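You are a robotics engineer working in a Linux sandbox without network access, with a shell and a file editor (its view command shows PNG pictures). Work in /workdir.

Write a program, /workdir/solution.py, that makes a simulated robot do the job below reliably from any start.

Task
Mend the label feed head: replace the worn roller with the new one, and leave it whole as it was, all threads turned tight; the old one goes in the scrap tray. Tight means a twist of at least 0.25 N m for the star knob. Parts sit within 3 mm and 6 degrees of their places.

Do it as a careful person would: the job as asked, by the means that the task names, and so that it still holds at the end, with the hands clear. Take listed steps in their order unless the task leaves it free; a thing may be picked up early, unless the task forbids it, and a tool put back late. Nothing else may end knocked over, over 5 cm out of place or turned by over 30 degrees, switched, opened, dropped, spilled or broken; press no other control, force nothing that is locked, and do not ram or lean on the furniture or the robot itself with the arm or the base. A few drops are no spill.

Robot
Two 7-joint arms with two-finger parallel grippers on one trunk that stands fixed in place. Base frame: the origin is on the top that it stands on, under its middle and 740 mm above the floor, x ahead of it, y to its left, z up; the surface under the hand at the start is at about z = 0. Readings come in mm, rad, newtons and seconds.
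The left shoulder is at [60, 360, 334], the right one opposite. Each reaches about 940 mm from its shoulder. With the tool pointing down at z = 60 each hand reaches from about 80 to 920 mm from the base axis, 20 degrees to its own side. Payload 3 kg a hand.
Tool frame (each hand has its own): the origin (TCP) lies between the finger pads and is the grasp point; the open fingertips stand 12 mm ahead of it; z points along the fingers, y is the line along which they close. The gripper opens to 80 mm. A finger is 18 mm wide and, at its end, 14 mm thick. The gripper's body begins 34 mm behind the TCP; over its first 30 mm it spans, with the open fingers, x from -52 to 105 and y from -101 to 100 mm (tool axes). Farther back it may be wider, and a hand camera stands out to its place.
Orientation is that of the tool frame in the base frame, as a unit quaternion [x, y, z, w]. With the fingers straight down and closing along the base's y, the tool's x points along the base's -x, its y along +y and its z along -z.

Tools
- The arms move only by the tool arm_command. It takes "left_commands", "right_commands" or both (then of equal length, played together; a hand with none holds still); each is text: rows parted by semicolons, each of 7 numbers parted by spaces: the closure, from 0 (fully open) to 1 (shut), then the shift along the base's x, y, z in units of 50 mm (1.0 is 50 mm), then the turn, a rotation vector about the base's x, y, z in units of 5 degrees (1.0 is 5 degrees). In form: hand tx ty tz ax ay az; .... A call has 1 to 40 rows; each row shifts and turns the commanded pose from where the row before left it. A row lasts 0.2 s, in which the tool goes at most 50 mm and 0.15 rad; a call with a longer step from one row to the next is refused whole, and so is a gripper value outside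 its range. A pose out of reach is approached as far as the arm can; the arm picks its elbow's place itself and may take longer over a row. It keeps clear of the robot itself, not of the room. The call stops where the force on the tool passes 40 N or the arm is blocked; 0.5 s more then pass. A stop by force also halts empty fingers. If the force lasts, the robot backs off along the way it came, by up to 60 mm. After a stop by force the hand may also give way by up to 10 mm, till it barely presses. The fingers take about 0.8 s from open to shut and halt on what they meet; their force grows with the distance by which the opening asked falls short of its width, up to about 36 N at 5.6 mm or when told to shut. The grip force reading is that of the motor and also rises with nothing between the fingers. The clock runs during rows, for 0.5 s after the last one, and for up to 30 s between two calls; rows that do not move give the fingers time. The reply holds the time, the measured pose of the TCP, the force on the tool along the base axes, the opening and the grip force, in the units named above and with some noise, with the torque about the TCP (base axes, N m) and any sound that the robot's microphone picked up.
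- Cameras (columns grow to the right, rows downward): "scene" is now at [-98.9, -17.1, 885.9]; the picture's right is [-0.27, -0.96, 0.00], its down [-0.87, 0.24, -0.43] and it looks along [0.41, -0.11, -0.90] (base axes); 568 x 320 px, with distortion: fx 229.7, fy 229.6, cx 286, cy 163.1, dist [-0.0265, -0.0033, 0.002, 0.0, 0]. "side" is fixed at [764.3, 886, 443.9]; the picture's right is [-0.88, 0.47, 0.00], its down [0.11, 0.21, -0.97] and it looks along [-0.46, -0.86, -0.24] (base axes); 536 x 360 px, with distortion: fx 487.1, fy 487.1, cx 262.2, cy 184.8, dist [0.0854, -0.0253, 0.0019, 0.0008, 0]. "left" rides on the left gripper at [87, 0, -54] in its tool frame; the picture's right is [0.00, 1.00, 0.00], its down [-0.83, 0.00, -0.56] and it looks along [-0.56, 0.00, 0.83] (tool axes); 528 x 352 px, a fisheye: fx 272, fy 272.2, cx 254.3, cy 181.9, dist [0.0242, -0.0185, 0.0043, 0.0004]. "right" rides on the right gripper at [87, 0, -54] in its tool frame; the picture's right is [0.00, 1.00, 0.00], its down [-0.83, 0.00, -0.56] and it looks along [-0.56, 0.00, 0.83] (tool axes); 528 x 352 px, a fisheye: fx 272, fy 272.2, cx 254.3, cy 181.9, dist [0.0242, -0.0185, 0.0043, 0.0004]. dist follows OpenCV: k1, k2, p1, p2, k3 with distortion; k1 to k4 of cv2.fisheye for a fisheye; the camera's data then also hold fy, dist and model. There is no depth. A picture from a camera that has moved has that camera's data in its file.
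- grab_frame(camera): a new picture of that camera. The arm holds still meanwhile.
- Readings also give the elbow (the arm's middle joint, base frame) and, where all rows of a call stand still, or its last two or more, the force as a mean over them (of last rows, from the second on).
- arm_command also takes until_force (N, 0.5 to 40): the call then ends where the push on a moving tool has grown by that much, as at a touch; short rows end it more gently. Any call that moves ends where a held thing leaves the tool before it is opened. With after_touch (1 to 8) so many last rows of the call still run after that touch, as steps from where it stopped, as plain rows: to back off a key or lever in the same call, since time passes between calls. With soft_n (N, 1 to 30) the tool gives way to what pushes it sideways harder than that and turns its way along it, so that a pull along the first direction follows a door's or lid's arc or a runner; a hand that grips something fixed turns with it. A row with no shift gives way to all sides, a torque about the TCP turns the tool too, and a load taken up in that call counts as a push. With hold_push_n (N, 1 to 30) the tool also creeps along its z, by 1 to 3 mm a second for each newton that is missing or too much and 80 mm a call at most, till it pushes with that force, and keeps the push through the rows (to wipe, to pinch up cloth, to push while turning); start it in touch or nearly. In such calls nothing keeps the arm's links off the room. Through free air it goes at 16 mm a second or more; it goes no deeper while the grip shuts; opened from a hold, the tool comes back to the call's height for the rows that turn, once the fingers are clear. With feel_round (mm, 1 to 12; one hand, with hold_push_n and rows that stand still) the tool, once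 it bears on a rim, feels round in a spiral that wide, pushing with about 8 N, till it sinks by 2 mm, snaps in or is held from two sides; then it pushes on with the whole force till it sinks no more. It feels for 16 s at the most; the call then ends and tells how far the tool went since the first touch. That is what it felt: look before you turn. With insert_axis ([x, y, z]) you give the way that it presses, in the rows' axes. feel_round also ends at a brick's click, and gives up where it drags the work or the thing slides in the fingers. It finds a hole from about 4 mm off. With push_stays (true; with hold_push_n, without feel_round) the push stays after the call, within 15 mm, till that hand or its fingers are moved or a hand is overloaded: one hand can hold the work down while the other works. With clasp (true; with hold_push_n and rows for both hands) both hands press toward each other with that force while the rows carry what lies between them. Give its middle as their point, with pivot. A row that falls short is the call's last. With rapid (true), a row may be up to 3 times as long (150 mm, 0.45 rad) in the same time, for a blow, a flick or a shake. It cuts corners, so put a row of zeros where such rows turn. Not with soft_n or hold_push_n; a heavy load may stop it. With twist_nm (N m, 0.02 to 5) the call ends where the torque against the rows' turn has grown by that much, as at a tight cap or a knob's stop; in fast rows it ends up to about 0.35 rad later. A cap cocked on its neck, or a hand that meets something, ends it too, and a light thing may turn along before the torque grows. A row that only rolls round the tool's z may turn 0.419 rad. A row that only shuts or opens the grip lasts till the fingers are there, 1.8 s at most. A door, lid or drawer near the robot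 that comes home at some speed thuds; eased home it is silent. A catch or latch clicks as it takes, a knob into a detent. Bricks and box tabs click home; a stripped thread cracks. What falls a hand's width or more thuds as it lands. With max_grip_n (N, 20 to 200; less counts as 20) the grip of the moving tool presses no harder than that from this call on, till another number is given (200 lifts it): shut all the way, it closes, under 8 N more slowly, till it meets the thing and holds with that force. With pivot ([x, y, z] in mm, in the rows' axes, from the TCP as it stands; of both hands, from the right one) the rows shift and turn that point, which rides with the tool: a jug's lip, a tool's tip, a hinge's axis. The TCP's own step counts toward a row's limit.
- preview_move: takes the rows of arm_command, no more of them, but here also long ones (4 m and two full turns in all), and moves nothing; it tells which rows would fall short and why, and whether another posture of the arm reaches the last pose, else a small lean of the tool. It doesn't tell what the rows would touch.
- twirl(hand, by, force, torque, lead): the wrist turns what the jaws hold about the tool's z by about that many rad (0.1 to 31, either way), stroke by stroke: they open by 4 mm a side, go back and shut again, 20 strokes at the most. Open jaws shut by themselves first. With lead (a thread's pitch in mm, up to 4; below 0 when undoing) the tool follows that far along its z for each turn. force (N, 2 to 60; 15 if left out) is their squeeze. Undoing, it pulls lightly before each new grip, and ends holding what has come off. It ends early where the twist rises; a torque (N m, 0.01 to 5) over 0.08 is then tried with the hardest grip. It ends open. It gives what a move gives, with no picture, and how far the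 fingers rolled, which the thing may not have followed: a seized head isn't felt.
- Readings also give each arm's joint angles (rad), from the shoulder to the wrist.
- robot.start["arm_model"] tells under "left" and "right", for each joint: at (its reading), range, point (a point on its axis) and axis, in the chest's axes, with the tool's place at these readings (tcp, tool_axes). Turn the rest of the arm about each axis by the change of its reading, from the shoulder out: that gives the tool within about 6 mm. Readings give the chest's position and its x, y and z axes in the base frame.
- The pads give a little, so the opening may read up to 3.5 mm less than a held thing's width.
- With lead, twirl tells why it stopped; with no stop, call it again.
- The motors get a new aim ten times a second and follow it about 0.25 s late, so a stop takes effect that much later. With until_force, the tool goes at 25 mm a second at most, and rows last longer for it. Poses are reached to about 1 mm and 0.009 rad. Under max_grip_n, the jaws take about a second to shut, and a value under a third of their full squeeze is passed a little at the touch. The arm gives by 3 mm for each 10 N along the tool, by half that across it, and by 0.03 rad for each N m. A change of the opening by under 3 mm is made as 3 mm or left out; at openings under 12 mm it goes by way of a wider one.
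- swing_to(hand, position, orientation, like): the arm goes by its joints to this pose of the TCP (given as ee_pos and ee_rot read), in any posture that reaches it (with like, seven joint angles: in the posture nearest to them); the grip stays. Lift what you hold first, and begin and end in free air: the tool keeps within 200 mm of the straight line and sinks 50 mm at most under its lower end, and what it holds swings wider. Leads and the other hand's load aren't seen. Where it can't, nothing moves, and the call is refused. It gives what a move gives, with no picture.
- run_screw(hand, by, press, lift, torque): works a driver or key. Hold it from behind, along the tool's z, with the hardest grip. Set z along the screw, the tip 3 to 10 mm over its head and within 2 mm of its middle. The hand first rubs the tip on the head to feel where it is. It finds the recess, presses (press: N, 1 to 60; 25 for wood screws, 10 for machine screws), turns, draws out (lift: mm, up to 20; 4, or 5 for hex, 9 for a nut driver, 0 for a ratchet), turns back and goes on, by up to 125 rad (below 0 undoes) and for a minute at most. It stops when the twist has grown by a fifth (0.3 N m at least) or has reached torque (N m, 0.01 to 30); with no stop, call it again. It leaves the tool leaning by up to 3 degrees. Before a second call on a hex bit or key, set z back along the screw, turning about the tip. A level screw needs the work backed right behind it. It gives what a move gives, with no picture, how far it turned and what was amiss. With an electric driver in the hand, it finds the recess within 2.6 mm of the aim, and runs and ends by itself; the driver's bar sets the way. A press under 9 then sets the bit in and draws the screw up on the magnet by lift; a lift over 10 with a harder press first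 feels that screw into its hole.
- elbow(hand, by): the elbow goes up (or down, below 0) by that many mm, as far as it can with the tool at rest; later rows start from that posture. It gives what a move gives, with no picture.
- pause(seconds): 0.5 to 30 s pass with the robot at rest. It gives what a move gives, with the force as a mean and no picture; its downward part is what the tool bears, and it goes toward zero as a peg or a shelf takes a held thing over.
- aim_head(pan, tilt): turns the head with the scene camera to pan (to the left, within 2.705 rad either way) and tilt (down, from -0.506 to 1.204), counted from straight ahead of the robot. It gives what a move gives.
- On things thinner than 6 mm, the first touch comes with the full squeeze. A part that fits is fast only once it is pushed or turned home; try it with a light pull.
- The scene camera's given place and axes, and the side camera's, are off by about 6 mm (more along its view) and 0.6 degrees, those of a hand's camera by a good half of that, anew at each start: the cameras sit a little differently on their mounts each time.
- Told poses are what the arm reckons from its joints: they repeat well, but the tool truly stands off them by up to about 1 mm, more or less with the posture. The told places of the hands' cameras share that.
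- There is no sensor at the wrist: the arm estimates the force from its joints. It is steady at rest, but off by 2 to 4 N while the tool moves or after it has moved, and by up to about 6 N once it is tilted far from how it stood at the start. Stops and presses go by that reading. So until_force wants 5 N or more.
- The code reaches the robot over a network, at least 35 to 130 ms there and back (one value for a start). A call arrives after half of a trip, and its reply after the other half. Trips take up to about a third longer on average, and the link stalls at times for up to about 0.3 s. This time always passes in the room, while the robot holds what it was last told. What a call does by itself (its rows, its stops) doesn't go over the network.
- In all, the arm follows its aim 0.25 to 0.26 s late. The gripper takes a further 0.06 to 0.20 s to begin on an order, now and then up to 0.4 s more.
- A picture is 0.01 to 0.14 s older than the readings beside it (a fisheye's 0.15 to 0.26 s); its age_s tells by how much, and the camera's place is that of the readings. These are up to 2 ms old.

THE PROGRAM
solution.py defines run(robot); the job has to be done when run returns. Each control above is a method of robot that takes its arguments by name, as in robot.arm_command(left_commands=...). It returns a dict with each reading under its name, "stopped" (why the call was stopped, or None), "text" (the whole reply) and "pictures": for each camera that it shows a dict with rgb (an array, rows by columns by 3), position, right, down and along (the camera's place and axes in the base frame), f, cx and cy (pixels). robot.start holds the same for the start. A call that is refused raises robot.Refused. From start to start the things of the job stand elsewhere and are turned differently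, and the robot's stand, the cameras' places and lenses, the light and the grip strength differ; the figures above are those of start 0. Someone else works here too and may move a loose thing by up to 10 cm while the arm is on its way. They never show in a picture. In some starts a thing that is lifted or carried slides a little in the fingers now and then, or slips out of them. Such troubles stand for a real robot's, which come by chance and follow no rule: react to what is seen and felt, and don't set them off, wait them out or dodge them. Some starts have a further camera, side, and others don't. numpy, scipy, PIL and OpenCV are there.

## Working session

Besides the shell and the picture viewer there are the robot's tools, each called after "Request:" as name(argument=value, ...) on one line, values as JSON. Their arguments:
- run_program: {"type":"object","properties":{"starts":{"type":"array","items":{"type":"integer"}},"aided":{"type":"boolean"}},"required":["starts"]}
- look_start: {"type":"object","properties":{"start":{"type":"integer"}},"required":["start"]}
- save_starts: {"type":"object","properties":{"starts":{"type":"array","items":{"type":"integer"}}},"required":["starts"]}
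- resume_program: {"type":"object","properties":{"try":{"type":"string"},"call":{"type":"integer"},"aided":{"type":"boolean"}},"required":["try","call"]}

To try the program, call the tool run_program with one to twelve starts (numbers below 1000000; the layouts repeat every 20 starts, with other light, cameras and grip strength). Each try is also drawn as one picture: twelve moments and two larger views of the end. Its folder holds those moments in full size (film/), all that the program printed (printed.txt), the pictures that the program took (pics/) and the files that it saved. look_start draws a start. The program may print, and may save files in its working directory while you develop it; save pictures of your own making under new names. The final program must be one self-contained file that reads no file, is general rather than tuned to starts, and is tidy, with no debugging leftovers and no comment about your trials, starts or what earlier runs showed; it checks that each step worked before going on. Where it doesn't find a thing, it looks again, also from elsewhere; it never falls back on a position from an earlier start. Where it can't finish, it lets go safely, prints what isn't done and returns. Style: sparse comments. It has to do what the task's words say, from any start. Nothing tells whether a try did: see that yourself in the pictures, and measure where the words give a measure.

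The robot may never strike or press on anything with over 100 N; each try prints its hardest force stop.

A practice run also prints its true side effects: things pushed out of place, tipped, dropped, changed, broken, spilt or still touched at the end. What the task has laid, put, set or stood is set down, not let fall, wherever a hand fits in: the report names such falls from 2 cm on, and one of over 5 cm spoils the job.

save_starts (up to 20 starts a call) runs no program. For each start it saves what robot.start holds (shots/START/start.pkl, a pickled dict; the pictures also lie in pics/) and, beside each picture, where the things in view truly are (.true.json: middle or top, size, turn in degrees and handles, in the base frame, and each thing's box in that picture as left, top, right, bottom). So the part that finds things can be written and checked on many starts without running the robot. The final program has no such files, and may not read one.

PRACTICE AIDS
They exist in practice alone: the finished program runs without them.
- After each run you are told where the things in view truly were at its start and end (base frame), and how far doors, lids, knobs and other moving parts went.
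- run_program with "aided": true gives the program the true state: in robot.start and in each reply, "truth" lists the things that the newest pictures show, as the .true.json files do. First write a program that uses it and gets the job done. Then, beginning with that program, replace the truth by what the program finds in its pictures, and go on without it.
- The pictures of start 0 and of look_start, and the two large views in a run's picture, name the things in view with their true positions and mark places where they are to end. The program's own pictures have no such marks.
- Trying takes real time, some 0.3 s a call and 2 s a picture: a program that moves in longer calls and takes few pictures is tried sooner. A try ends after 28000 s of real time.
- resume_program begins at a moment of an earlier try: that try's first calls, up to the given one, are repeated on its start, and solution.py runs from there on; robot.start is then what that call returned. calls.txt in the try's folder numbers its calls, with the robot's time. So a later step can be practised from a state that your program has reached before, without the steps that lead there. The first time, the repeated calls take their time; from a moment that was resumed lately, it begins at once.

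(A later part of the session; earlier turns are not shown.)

Request:
resume_program(try="009_start0", call=347, aided=true)

```text
start 0: the program ran to its end; ended at 866 s after 40 calls; force stops 0; side effects: none; picture: runs/010_start0/film.png
truly, at the start (base frame, mm): drive roller middle [255.0, -80.0, 63.0], turned -90.0 degrees; new roller middle [256.0, 91.0, 28.0], turned 152.0 degrees; blue bridge middle [255.0, -100.0, 102.0], turned -90.0 degrees; star knob middle [255.0, -22.0, 117.0], turned -90.0 degrees; star knob middle [255.0, -178.0, 117.0], turned -90.0 degrees; worn roller middle [255.0, -117.0, 57.0], turned -90.0 degrees; scrap tray top [300.0, -370.0, 4.0], turned -90.0 degrees; leaflet middle [558.0, -56.0, 133.0], turned -99.0 degrees; scrap tray middle [300.0, -370.0, 19.0], turned -90.0 degrees; parts rest middle [370.0, 170.0, 8.0], turned -90.0 degrees
truly, at the end (base frame, mm): drive roller middle [255.0, -80.0, 63.0], turned -90.0 degrees; new roller middle [255.0, -116.0, 57.0], turned 152.0 degrees; blue bridge middle [255.0, -100.0, 102.0], turned -90.0 degrees; star knob middle [255.0, -22.0, 117.0], turned 93.0 degrees; star knob middle [255.0, -178.0, 117.0], turned 5.0 degrees; worn roller middle [300.0, -344.0, 32.0], turned -90.0 degrees; scrap tray top [300.0, -370.0, 4.0], turned -90.0 degrees; parts rest middle [370.0, 170.0, 8.0], turned -90.0 degrees; leaflet middle [558.0, -56.0, 133.0], turned -99.0 degrees; scrap tray middle [300.0, -370.0, 19.0], turned -90.0 degrees
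free yaw=-64.68 Mz=0.13 F=[0.6, 1.1, -0.6] w=56.4 []
pause yaw=-64.68 Mz=0.11 F=[0.6, 1.1, -0.5] w=56.4 []
pause yaw=-64.68 Mz=0.12 F=[0.6, 1.1, -0.5] w=56.4 []
pause yaw=-64.68 Mz=0.13 F=[0.6, 1.1, -0.5] w=56.4 []
shut yaw=-64.93 Mz=0.01 F=[1.8, -3.0, -1.0] w=31.4 []
step yaw=-65.66 Mz=0.68 F=[-2.6, 4.5, 6.8] w=31.4 []
step yaw=-66.90 Mz=0.38 F=[3.9, -4.5, -4.2] w=31.4 []
   knob yaws [(114.0, 117.0), (5.0, 117.0)]
step yaw=-68.24 Mz=1.02 F=[-0.7, 4.4, 6.9] w=31.4 []
step yaw=-69.64 Mz=0.64 F=[-1.7, 3.4, 4.4] w=31.4 []
step yaw=-71.20 Mz=0.32 F=[0.1, 0.0, -0.6] w=31.4 []
step yaw=-72.59 Mz=0.53 F=[3.3, -5.0, -4.5] w=31.4 []
   knob yaws [(108.0, 117.0), (5.0, 117.0)]
step yaw=-75.46 Mz=0.48 F=[1.8, -4.2, -3.6] w=31.5 []
step yaw=-77.91 Mz=1.01 F=[2.7, -6.3, -4.2] w=31.5 []
step yaw=-80.99 Mz=0.91 F=[1.7, -3.3, -0.1] w=31.5 []
step yaw=-83.68 Mz=1.34 F=[-0.6, -4.8, -0.6] w=31.5 []
   knob yaws [(98.0, 117.0), (5.0, 117.0)]
step yaw=-86.92 Mz=1.24 F=[-0.3, -1.8, -0.3] w=31.8 []
step yaw=-90.40 Mz=1.0 F=[-1.3, 7.9, 3.1] w=32.8 []
step yaw=-93.16 Mz=0.91 F=[-1.4, 8.2, 4.3] w=33.3 []
step yaw=-96.16 Mz=0.95 F=[2.8, 7.0, -0.3] w=33.9 []
   knob yaws [(94.0, 117.0), (5.0, 117.0)]
step yaw=-99.08 Mz=1.11 F=[1.4, 13.5, 3.6] w=34.4 []
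step yaw=-102.18 Mz=1.02 F=[0.8, 18.4, 6.6] w=34.9 []
step yaw=-105.21 Mz=0.95 F=[5.4, 14.9, 1.2] w=35.1 []
step yaw=-109.54 Mz=0.3 F=[4.4, 21.2, 8.2] w=35.8 []
   knob yaws [(93.0, 117.0), (5.0, 117.0)]
step yaw=-112.59 Mz=0.43 F=[2.9, 17.2, 8.4] w=36.0 []
step yaw=-115.58 Mz=0.32 F=[3.7, 12.4, 5.3] w=36.1 []
step yaw=-118.41 Mz=0.33 F=[3.1, 7.8, 2.2] w=36.0 []
step yaw=-121.69 Mz=0.32 F=[0.6, 11.1, 4.9] w=35.8 []
   knob yaws [(93.0, 117.0), (5.0, 117.0)]
   knob yaws [(93.0, 117.0), (5.0, 117.0)]
open yaw=-121.85 Mz=0.19 F=[0.9, 1.7, 0.7] w=55.9 []
   knob yaws [(93.0, 117.0), (5.0, 117.0)]
```

```bash
cd /workdir; head -16 runs/010_start0/printed.txt | cut -c1-150
```

```text
free yaw=-64.68 Mz=0.13 F=[0.6, 1.1, -0.6] w=56.4 []
pause yaw=-64.68 Mz=0.11 F=[0.6, 1.1, -0.5] w=56.4 []
pause yaw=-64.68 Mz=0.12 F=[0.6, 1.1, -0.5] w=56.4 []
pause yaw=-64.68 Mz=0.13 F=[0.6, 1.1, -0.5] w=56.4 []
shut yaw=-64.93 Mz=0.01 F=[1.8, -3.0, -1.0] w=31.4 []
step yaw=-65.66 Mz=0.68 F=[-2.6, 4.5, 6.8] w=31.4 []
step yaw=-66.90 Mz=0.38 F=[3.9, -4.5, -4.2] w=31.4 []
   knob yaws [(114.0, 117.0), (5.0, 117.0)]
step yaw=-68.24 Mz=1.02 F=[-0.7, 4.4, 6.9] w=31.4 []
step yaw=-69.64 Mz=0.64 F=[-1.7, 3.4, 4.4] w=31.4 []
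step yaw=-71.20 Mz=0.32 F=[0.1, 0.0, -0.6] w=31.4 []
step yaw=-72.59 Mz=0.53 F=[3.3, -5.0, -4.5] w=31.4 []
   knob yaws [(108.0, 117.0), (5.0, 117.0)]
step yaw=-75.46 Mz=0.48 F=[1.8, -4.2, -3.6] w=31.5 []
step yaw=-77.91 Mz=1.01 F=[2.7, -6.3, -4.2] w=31.5 []
step yaw=-80.99 Mz=0.91 F=[1.7, -3.3, -0.1] w=31.5 []
```

```bash
cd /workdir; cat > rect.py <<'EOF'
import pickle,sys,numpy as np,cv2
from scipy.spatial.transform import Rotation as Rot
def proj(p,P):
    A=np.array([p['right'],p['down'],p['along']]); q=(P-p['position'])@A.T
    r=np.hypot(q[...,0],q[...,1])+1e-9; t=np.arctan2(r,q[...,2]); k=p['dist']
    d=t*(1+k[0]*t**2+k[1]*t**4+k[2]*t**6+k[3]*t**8)
    return np.stack([p['f']*d*q[...,0]/r+p['cx'],p['fy']*d*q[...,1]/r+p['cy']],-1)
def rect(f,c,z,hx,hy,s):
    p=pickle.load(open(f,'rb'))['pic']
    X,Y=np.meshgrid(c[0]-np.arange(-hx,hx,1/s),c[1]-np.arange(-hy,hy,1/s),indexing='ij')
    uv=proj(p,np.stack([X,Y,X*0+z],-1)).astype(np.float32)
    im=cv2.remap(p['rgb'][...,::-1].copy(),uv[...,0],uv[...,1],cv2.INTER_CUBIC)
    return im
if __name__=='__main__':
    for st in (1,4,7,15):
        for n in ('cal0','cal1'):
            d=pickle.load(open(f'runs/006_start{st}/{n}.pkl','rb')); p=d['pic']; h=d['hand']
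            R=Rot.from_quat(d['read'][h+'_ee_rot']).as_matrix(); t=np.array(d['read'][h+'_ee_pos'])
            print(st,np.round(R.T@(p['position']-t),2),np.round(R.T@p['along'],4),np.round(R.T@p['right'],4),p['f'],p['cx'],p['cy'],p['dist'],p['age_s'])
    a=rect('runs/006_start1/cal0.pkl',(255,-200),29,100,150,3); b=rect('runs/006_start1/cal2.pkl',(255,-200),29,100,150,3)
    c=rect('runs/006_start1/cal0.pkl',(255,-200),106,33.33,100,9)[:600]
    k=[rect(f,cc,129,25,25,9) for f,cc in (('runs/006_start1/cal1.pkl',(255,-122)),('runs/006_start4/cal1.pkl',(255,22)),('runs/006_start7/cal1.pkl',(305,-28)),('runs/006_start15/cal1.pkl',(305,-172)))]
    cv2.imwrite('tmp/a.png',np.vstack([np.hstack([a,b]),c,np.hstack(k)]))
EOF
python3 rect.py
```

```text
1 [ 86.9  -0.2 -53.6] [-0.5611  0.      0.8278] [-8.e-04  1.e+00 -5.e-04] 272.0 254.3 181.9 [ 0.0242 -0.0185  0.0043  0.0004] 0.202
1 [ 86.75  -0.2  -53.25] [-5.624e-01 -8.000e-04  8.269e-01] [5.0e-04 1.0e+00 1.2e-03] 272.0 254.3 181.9 [ 0.0242 -0.0185  0.0043  0.0004] 0.214
4 [ 86.3  -0.5 -54.2] [-5.624e-01  4.000e-04  8.268e-01] [ 5.e-04  1.e+00 -1.e-04] 272.0 254.3 181.9 [ 0.0242 -0.0185  0.0043  0.0004] 0.218
4 [ 87.3   -0.32 -54.  ] [-0.5623 -0.001   0.8269] [9.0e-04 1.0e+00 1.8e-03] 272.0 254.3 181.9 [ 0.0242 -0.0185  0.0043  0.0004] 0.239
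7 [ 86.8  -1.  -54.2] [-0.5634  0.0012  0.8262] [ 5.0e-04  1.0e+00 -1.1e-03] 272.0 254.3 181.9 [ 0.0242 -0.0185  0.0043  0.0004] 0.16
7 [ 87.78   0.23 -54.28] [-0.5634 -0.0022  0.8262] [-0.0021  1.      0.0014] 272.0 254.3 181.9 [ 0.0242 -0.0185  0.0043  0.0004] 0.174
15 [ 8.599e+01 -7.000e-02 -5.377e+01] [-5.614e-01  8.000e-04  8.275e-01] [1.9e-03 1.0e+00 2.0e-04] 272.0 254.3 181.9 [ 0.0242 -0.0185  0.0043  0.0004] 0.165
15 [ 86.52   0.22 -53.62] [-5.624e-01 -1.000e-04  8.269e-01] [1.e-04 1.e+00 0.e+00] 272.0 254.3 181.9 [ 0.0242 -0.0185  0.0043  0.0004] 0.174
```

View /workdir/tmp/a.png

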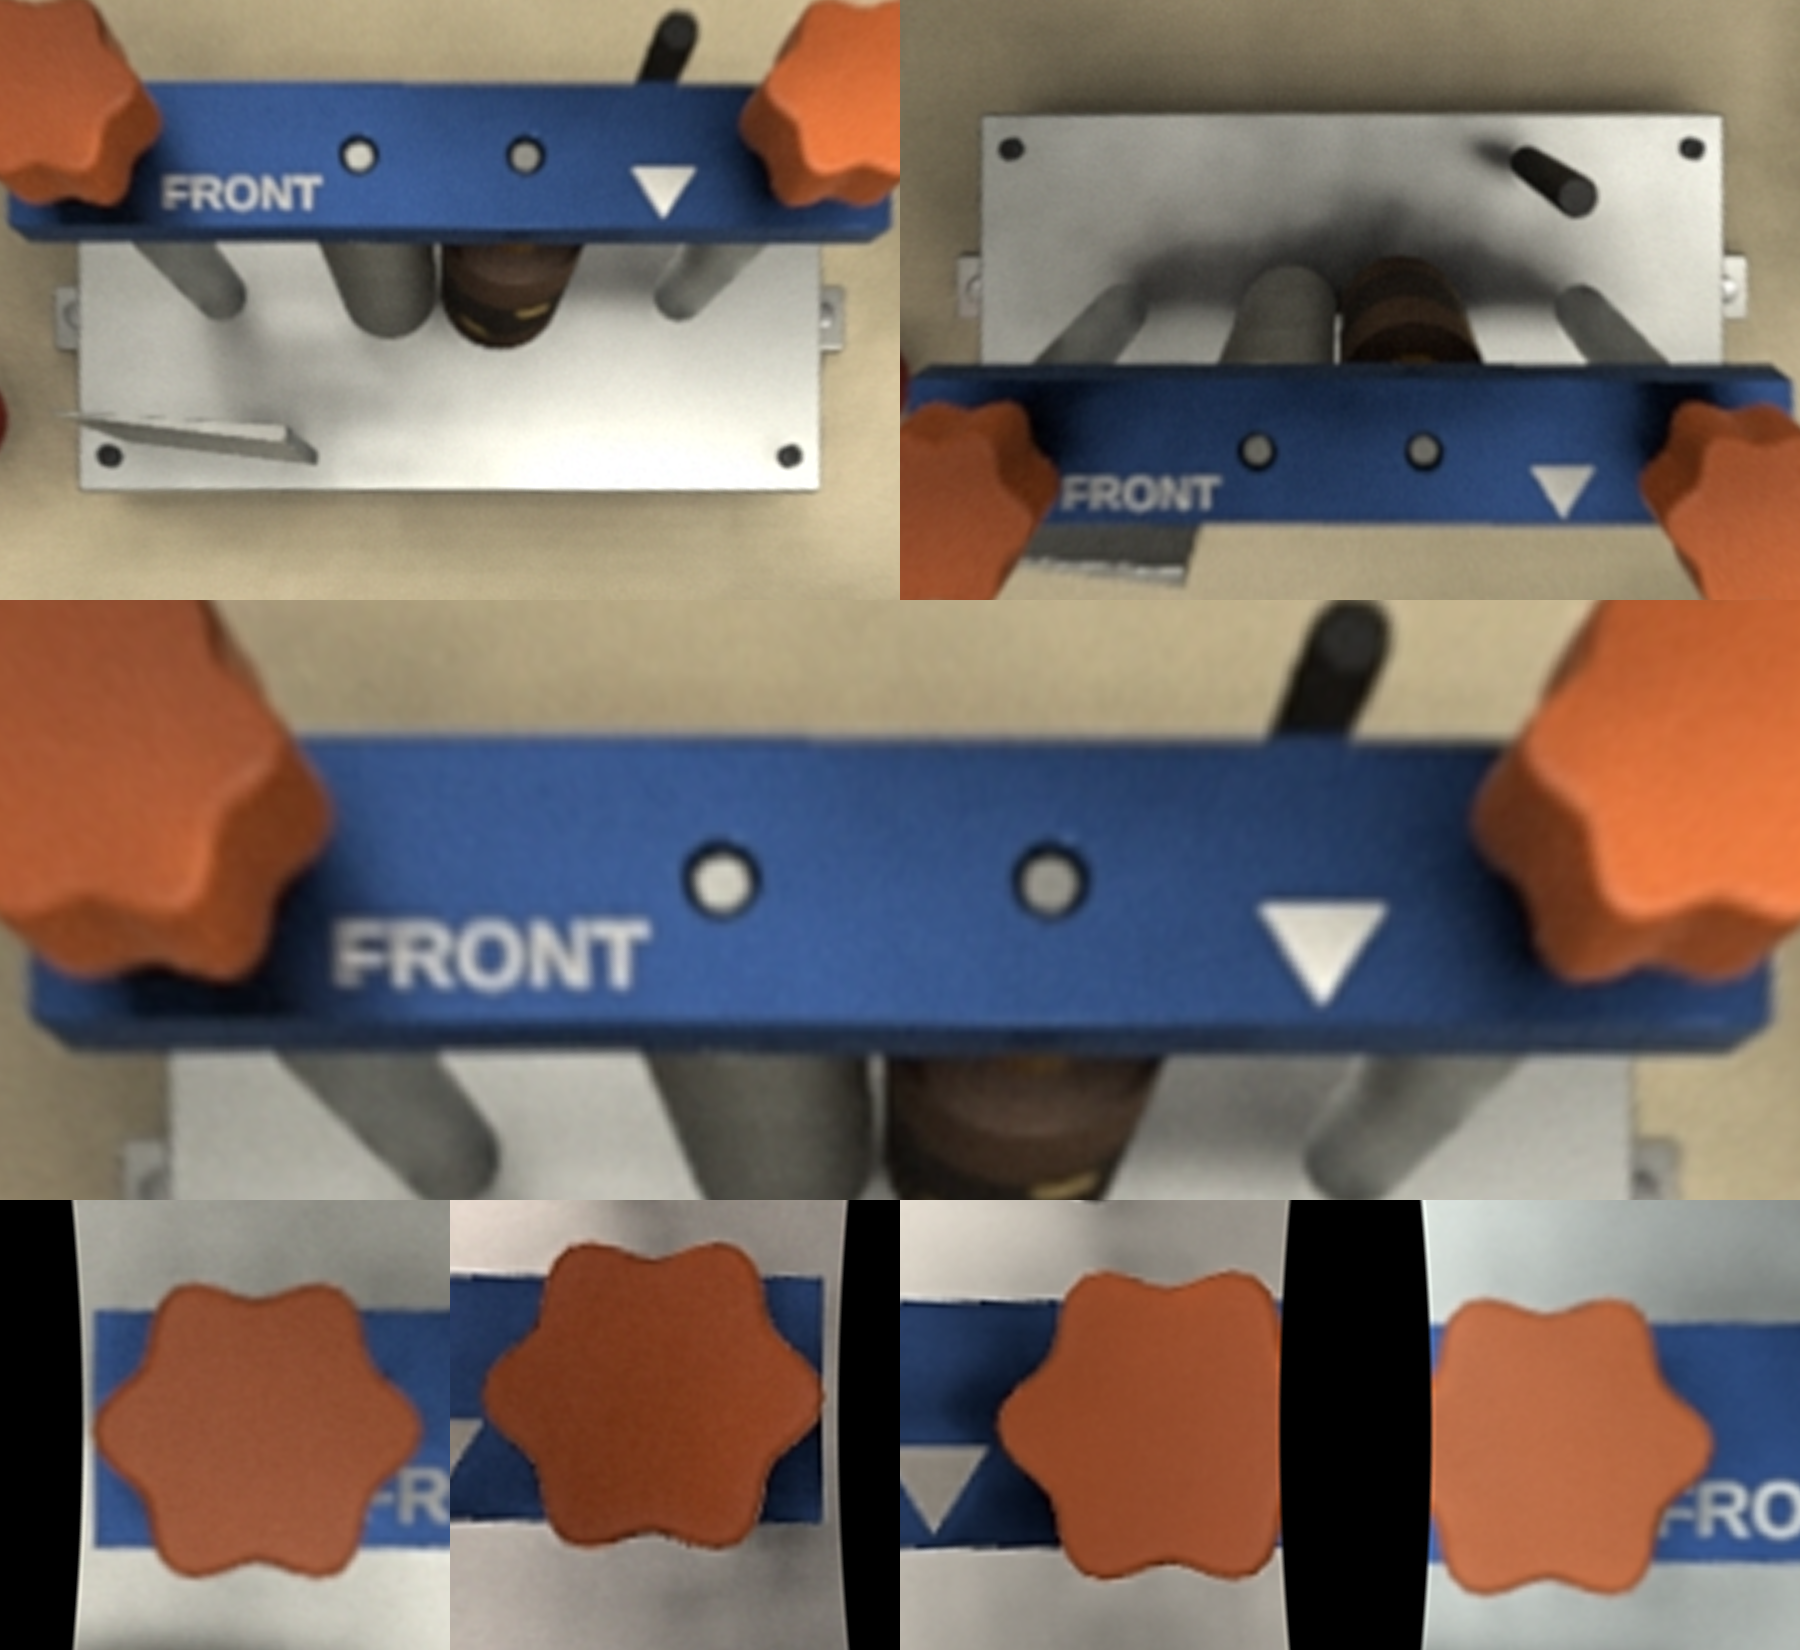

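```bash
cd /workdir; cat > t1.py <<'EOF'
import pickle,glob,numpy as np,os
from scipy.spatial.transform import Rotation as Rot
np.set_printoptions(suppress=True,linewidth=200)
fs=sorted(glob.glob('runs/008_start0/h_*.pkl'),key=os.path.getmtime)[:24]+sorted(glob.glob('runs/006_start7/[ck]*.pkl'))
for f in fs:
    d=pickle.load(open(f,'rb')); p=d['pic']; h=d['hand']
    R=Rot.from_quat(d['read'][h+'_ee_rot']).as_matrix(); t=np.array(d['read'][h+'_ee_pos'])
    print(f[5:],t,np.round(R.T@(p['position']-t),2),np.round(R.T@p['along'],4),np.round(R.T@p['right'],4)[[0,2]])
EOF
python3 t1.py
```

```text
008_start0/h_k_bench.pkl [400.2 329.6  69.5] [ 86.71   0.08 -53.62] [-0.5622  0.0029  0.8271] [ 0.0009 -0.003 ]
008_start0/h_bridge_on.pkl [ 254.9 -100.6  175.7] [ 86.77  -0.05 -53.57] [-0.5605  0.001   0.8281] [ 0.0016 -0.0002]
008_start0/h_b1.pkl [ 255.  -100.2  109.2] [ 86.58  -0.11 -53.58] [-0.561   0.0015  0.8278] [ 0.0023 -0.0004]
008_start0/h_b2.pkl [ 254.7 -100.2  134.3] [ 86.65   0.12 -53.56] [-0.5618  0.0027  0.8272] [ 0.0019 -0.0019]
008_start0/h_b4.pkl [369.6 169.7  27.2] [ 86.68   0.12 -53.58] [-0.5622  0.0009  0.8271] [ 0.0008 -0.0006]
008_start0/h_b5.pkl [369.5 170.1  99.6] [ 86.8    0.25 -53.6 ] [-0.5619 -0.0006  0.8272] [0.0007 0.0012]
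008_start0/h_c0.pkl [ 255.1 -117.4  150.4] [ 86.83  -0.05 -53.55] [-0.5636  0.0029  0.826 ] [ 0.002  -0.0023]
008_start0/h_c1.pkl [ 254.5 -117.6   98.9] [ 86.89  -0.1  -53.61] [-0.5634  0.0012  0.8262] [ 0.0009 -0.0008]
008_start0/h_c2.pkl [ 255.1 -116.8   98.7] [ 86.36  -0.04 -53.52] [-0.5635  0.0024  0.8261] [ 0.001  -0.0023]
008_start0/h_c3.pkl [ 254.8 -117.4  124.7] [ 86.54   0.27 -53.66] [-0.5625  0.0011  0.8269] [ 0.0015 -0.0002]
008_start0/h_c4.pkl [499.7 300.3  13.5] [ 86.57   0.19 -53.55] [-0.5621  0.0026  0.8271] [ 0.0008 -0.0025]
008_start0/h_c5.pkl [500.4 300.1  60.1] [ 86.61   0.1  -53.25] [-0.5622  0.0026  0.827 ] [ 0.0009 -0.0025]
008_start0/h_w0.pkl [ 255.4 -117.6   76.7] [ 86.57   0.17 -53.5 ] [-0.5625  0.002   0.8268] [ 0.0008 -0.0019]
008_start0/h_w1.pkl [ 255.5 -117.6   76.8] [ 86.62   0.3  -53.5 ] [-0.5625  0.0017  0.8268] [ 0.0009 -0.0014]
008_start0/h_w2.pkl [ 255.3 -117.3  165.2] [ 86.74  -0.19 -53.7 ] [-0.562   0.0019  0.8271] [ 0.0011 -0.0015]
008_start0/h_w3.pkl [ 300.6 -344.9   51.7] [ 86.83   0.05 -53.39] [-0.563   0.0012  0.8264] [ 0.0015 -0.0005]
008_start0/h_bare0.pkl [ 255.3 -116.8  174.8] [ 86.8    0.25 -53.6 ] [-0.5617  0.0007  0.8273] [ 0.0004 -0.0005]
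008_start0/h_bare1.pkl [ 254.5 -116.7  149.9] [ 86.85   0.5  -53.65] [-0.5617  0.0003  0.8274] [0.001  0.0003]
008_start0/h_bare2.pkl [ 254.8 -100.2  175.4] [ 86.4    0.44 -53.6 ] [-0.5633 -0.0001  0.8262] [0.001  0.0007]
008_start0/h_n0.pkl [256.1  90.8 100.1] [ 86.59   0.23 -53.29] [-0.5636  0.0019  0.8261] [ 0.0018 -0.0011]
008_start0/h_n1.pkl [256.1  91.3  47.7] [ 86.6    0.05 -53.39] [-0.5635  0.0023  0.8261] [ 0.001  -0.0021]
008_start0/h_n2.pkl [256.   91.4  47.6] [ 86.57   0.2  -53.55] [-0.5629  0.0003  0.8265] [0.0009 0.0003]
008_start0/h_n3.pkl [ 255.6 -116.7  175.7] [ 86.48  -0.01 -53.75] [-0.5623  0.0014  0.827 ] [ 0.001 -0.001]
008_start0/h_n4_3.pkl [ 258.6 -116.9  152.3] [ 86.55   0.21 -53.56] [-0.5634  0.001   0.8262] [0.0018 0.0002]
006_start7/cal0.pkl [305.3  51.1 200. ] [ 86.8  -1.  -54.2] [-0.5634  0.0012  0.8262] [ 0.0005 -0.0011]
006_start7/cal1.pkl [305.6  51.1 199.8] [ 87.78   0.23 -54.28] [-0.5634 -0.0022  0.8262] [-0.0021  0.0014]
006_start7/cal2.pkl [305.5  51.2 199.9] [ 86.48   0.9  -54.35] [-0.5609 -0.0018  0.828 ] [-0.0002  0.002 ]
006_start7/cal3.pkl [305.1  50.6 199.7] [ 85.88   0.6  -54.36] [-0.5609 -0.001   0.8279] [-0.0004  0.0009]
006_start7/knob0.pkl [305.  127.9 160.2] [ 87.55   0.19 -54.15] [-0.5642 -0.0015  0.8256] [-0.0012  0.0009]
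006_start7/knob1.pkl [305.1 -28.1 160.5] [ 87.4  -0.  -54.2] [-0.5633 -0.0007  0.8263] [-0.0015 -0.0002]
```

```bash
mkdir -p /workdir/src; cd /workdir; cat > src/a_geometry.py <<'EOF'
"""Replaces the worn roller of the label feed head and puts the head together again."""
import cv2
import numpy as np
from scipy.optimize import least_squares
from scipy.spatial.transform import Rotation

UP = np.array([0.0, 0.0, 1.0])


def frame(at=(0, 0, 0), yaw=0.0, rot=None):
    T = np.eye(4)
    T[:3, :3] = Rotation.from_euler('z', yaw, degrees=True).as_matrix() if rot is None else rot
    T[:3, 3] = at
    return T


def turn(degrees):
    return Rotation.from_rotvec(degrees, degrees=True).as_matrix()


def nudge(v):
    return frame(v[:3], rot=turn(v[3:6]))


def apply(T, P):
    return np.asarray(P, float) @ T[:3, :3].T + T[:3, 3]


def inverse(T):
    return frame(-T[:3, :3].T @ T[:3, 3], rot=T[:3, :3].T)


def heading(v):
    return np.degrees(np.arctan2(v[1], v[0]))


def lean(T):
    return np.degrees(np.arccos(np.clip(T[2, 2], -1, 1)))


def wrap(angle, period=360.0):
    return (angle + period / 2) % period - period / 2


def unit(v):
    return v / (np.linalg.norm(v, axis=-1, keepdims=True) + 1e-9)


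def ring(radius, x=0.0, y=0.0, n=48):
    a = np.arange(n) * 2 * np.pi / n
    r = radius(a) if callable(radius) else radius
    return np.stack([x + r * np.cos(a), y + r * np.sin(a)], 1)


def polygon(corners, step=3.0):
    corners = np.array(corners, float)
    sides = zip(corners, np.roll(corners, -1, 0))
    return np.vstack([np.linspace(a, b, max(2, int(np.linalg.norm(b - a) / step)), endpoint=False) for a, b in sides])


def rectangle(x0, x1, y0, y1, step=3.0):
    return polygon([(x0, y0), (x1, y0), (x1, y1), (x0, y1)], step)


def at_height(xy, z):
    return np.column_stack([xy, np.full(len(xy), float(z))])


class Prism:
    """An outline drawn out from z0 to z1; with z0 == z1, a mark on an upward face."""

    def __init__(self, outline, z0, z1, colour=None, at=None):
        self.outline, self.z0, self.z1, self.colour = outline, z0, z1, colour
        self.at = np.eye(4) if at is None else at
        ahead, behind = np.roll(outline, -1, 0) - outline, outline - np.roll(outline, 1, 0)
        self.tangent = unit(unit(ahead) + unit(behind))
        self.normal = self.tangent[:, ::-1] * (1, -1)
        self.smooth = np.sum(unit(ahead) * unit(behind), 1) > 0.8

    def placed(self, T):
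        return Prism(self.outline, self.z0, self.z1, self.colour, T @ self.at)

    def levels(self, step=12.0):
        heights = np.linspace(self.z0, self.z1, 2 + int((self.z1 - self.z0) / step))
        return apply(self.at, np.array([at_height(self.outline, z) for z in heights]))

    def contour(self, eye):
        """Points of the silhouette seen from eye, with tangents and outward directions."""
        eye = apply(inverse(self.at), eye)
        normal, tangent = at_height(self.normal, 0), at_height(self.tangent, 0)
        facing = np.sum(self.normal * (eye[:2] - self.outline), 1)
        if self.z0 == self.z1:
            keep = self.smooth & (eye[2] > self.z1)
            parts = [(at_height(self.outline, self.z1)[keep], tangent[keep], normal[keep])]
        else:
            parts = []
            for z, way, seen in ((self.z1, 1, eye[2] > self.z1), (self.z0, -1, eye[2] < self.z0)):
                keep = self.smooth & ((facing > 0) != seen)
                parts.append((at_height(self.outline, z)[keep], tangent[keep], normal[keep] + way * UP))
            heights = np.arange(self.z0 + 2, self.z1 - 1, 2.5)
            following = np.roll(facing, -1)
            for i in np.flatnonzero((facing * following < 0) & self.smooth & np.roll(self.smooth, -1)):
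                share = facing[i] / (facing[i] - following[i])
                xy = self.outline[i] * (1 - share) + self.outline[(i + 1) % len(facing)] * share
                ones = np.ones((len(heights), 1))
                parts.append((np.column_stack([ones * xy, heights]), ones * UP, ones * normal[i]))
        P, T, N = (np.vstack(column) for column in zip(*parts))
        return apply(self.at, P), T @ self.at[:3, :3].T, N @ self.at[:3, :3].T


EOF
cat > t2.py <<'EOF'
import pickle,glob,numpy as np,cv2
import matplotlib
EOF
python3 t2.py; python3 - <<'EOF'
import pickle,numpy as np,cv2,sys
sys.path.insert(0,'/workdir')
from rect import proj
np.set_printoptions(suppress=True,precision=2,linewidth=200)
def col(f,P,k=2):
    p=pickle.load(open(f,'rb'))['pic']; u,v=np.round(proj(p,np.array(P,float))).astype(int)
    c=p['rgb'][v-k:v+k+1,u-k:u+k+1].reshape(-1,3).mean(0); l=np.log(c+6)
    a,b=l[0]-l[1],l[1]-l[2]
    return f"{np.round(c).astype(int)} a={a:.2f} b={b:.2f} hue={np.degrees(np.arctan2(b,a)):.0f} sat={np.hypot(a,b):.2f}"
H={1:(255,-200),4:(255,100),7:(305,50),15:(305,-250)};N={1:(218,-14),4:(156,190),7:(213,274),15:(238,76)}
for nm,fn,off in (('knob','cal0',(0,78,129)),('bridge','cal0',(6,0,106)),('tray','cal2',(20,-240,4)),('bench','cal0',(-110,0,0)),('plate','cal0',(-45,-40,29)),('worn','cal0',(-20,-17,78))):
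    for s in H: print(nm,s,col(f'/workdir/runs/006_start{s}/{fn}.pkl',(H[s][0]+off[0],H[s][1]+off[1],off[2])))
for s in H: print('red',s,col(f'/workdir/runs/006_start{s}/new1.pkl',(N[s][0]+14,N[s][1],56)))
D='/workdir/runs/008_start0/'
print('collar',col(D+'h_c5.pkl',(508,300,12),1),col(D+'h_c4.pkl',(495,311,6)),col(D+'h_c0.pkl',(263,-117,97),1))
print('bench',col(D+'h_c5.pkl',(530,300,0)),'knob',col(D+'h_k_bench.pkl',(400,330,23)),'worn',col(D+'h_w2.pkl',(246,-98,165)),'red',col(D+'h_n3.pkl',(246,-98,160)))
EOF
```

```text
knob 1 [166  88  52] a=0.61 b=0.48 hue=38 sat=0.77
knob 4 [199 109  69] a=0.58 b=0.43 hue=36 sat=0.72
knob 7 [207 114  74] a=0.57 b=0.41 hue=36 sat=0.70
knob 15 [184 109  74] a=0.51 b=0.36 hue=35 sat=0.62
bridge 1 [ 52  80 128] a=-0.40 b=-0.44 hue=-132 sat=0.59
bridge 4 [ 56  80 127] a=-0.33 b=-0.43 hue=-127 sat=0.54
bridge 7 [ 61  90 143] a=-0.35 b=-0.44 hue=-129 sat=0.57
bridge 15 [ 55  87 145] a=-0.42 b=-0.48 hue=-131 sat=0.64
tray 1 [210 171  68] a=0.20 b=0.87 hue=77 sat=0.89
tray 4 [172 132  48] a=0.25 b=0.94 hue=75 sat=0.97
tray 7 [183 144  52] a=0.23 b=0.95 hue=76 sat=0.98
tray 15 [178 150  61] a=0.16 b=0.85 hue=79 sat=0.87
bench 1 [240 230 206] a=0.04 b=0.11 hue=70 sat=0.12
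bench 4 [193 176 157] a=0.09 b=0.11 hue=50 sat=0.14
bench 7 [200 186 166] a=0.07 b=0.11 hue=58 sat=0.13
bench 15 [190 190 175] a=0.00 b=0.08 hue=89 sat=0.08
plate 1 [255 254 244] a=0.00 b=0.04 hue=88 sat=0.04
plate 4 [128 121 115] a=0.05 b=0.05 hue=43 sat=0.07
plate 7 [160 154 145] a=0.04 b=0.06 hue=57 sat=0.07
plate 15 [177 183 178] a=-0.03 b=0.02 hue=144 sat=0.04
worn 1 [57 44 30] a=0.24 b=0.31 hue=52 sat=0.39
worn 4 [35 25 19] a=0.28 b=0.22 hue=39 sat=0.36
worn 7 [57 42 32] a=0.27 b=0.24 hue=41 sat=0.36
worn 15 [54 44 36] a=0.18 b=0.18 hue=44 sat=0.25
red 1 [136  45  35] a=1.02 b=0.21 hue=12 sat=1.04
red 4 [135  63  54] a=0.72 b=0.13 hue=11 sat=0.73
red 7 [140  48  38] a=1.00 b=0.20 hue=11 sat=1.02
red 15 [142  55  46] a=0.89 b=0.17 hue=11 sat=0.90
collar [59 49 23] a=0.18 b=0.64 hue=74 sat=0.67 [58 39  5] a=0.34 b=1.42 hue=76 sat=1.46 [76 58 18] a=0.25 b=0.96 hue=75 sat=0.99
bench [87 78 64] a=0.10 b=0.18 hue=62 sat=0.21 knob [122  60  31] a=0.67 b=0.58 hue=41 sat=0.88 worn [44 31 22] a=0.31 b=0.29 hue=44 sat=0.42 red [97 28 20] a=1.11 b=0.26 hue=13 sat=1.14Traceback (most recent call last):
  File "/workdir/t2.py", line 2, in <module>
    import matplotlib
ModuleNotFoundError: No module named 'matplotlib'
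```

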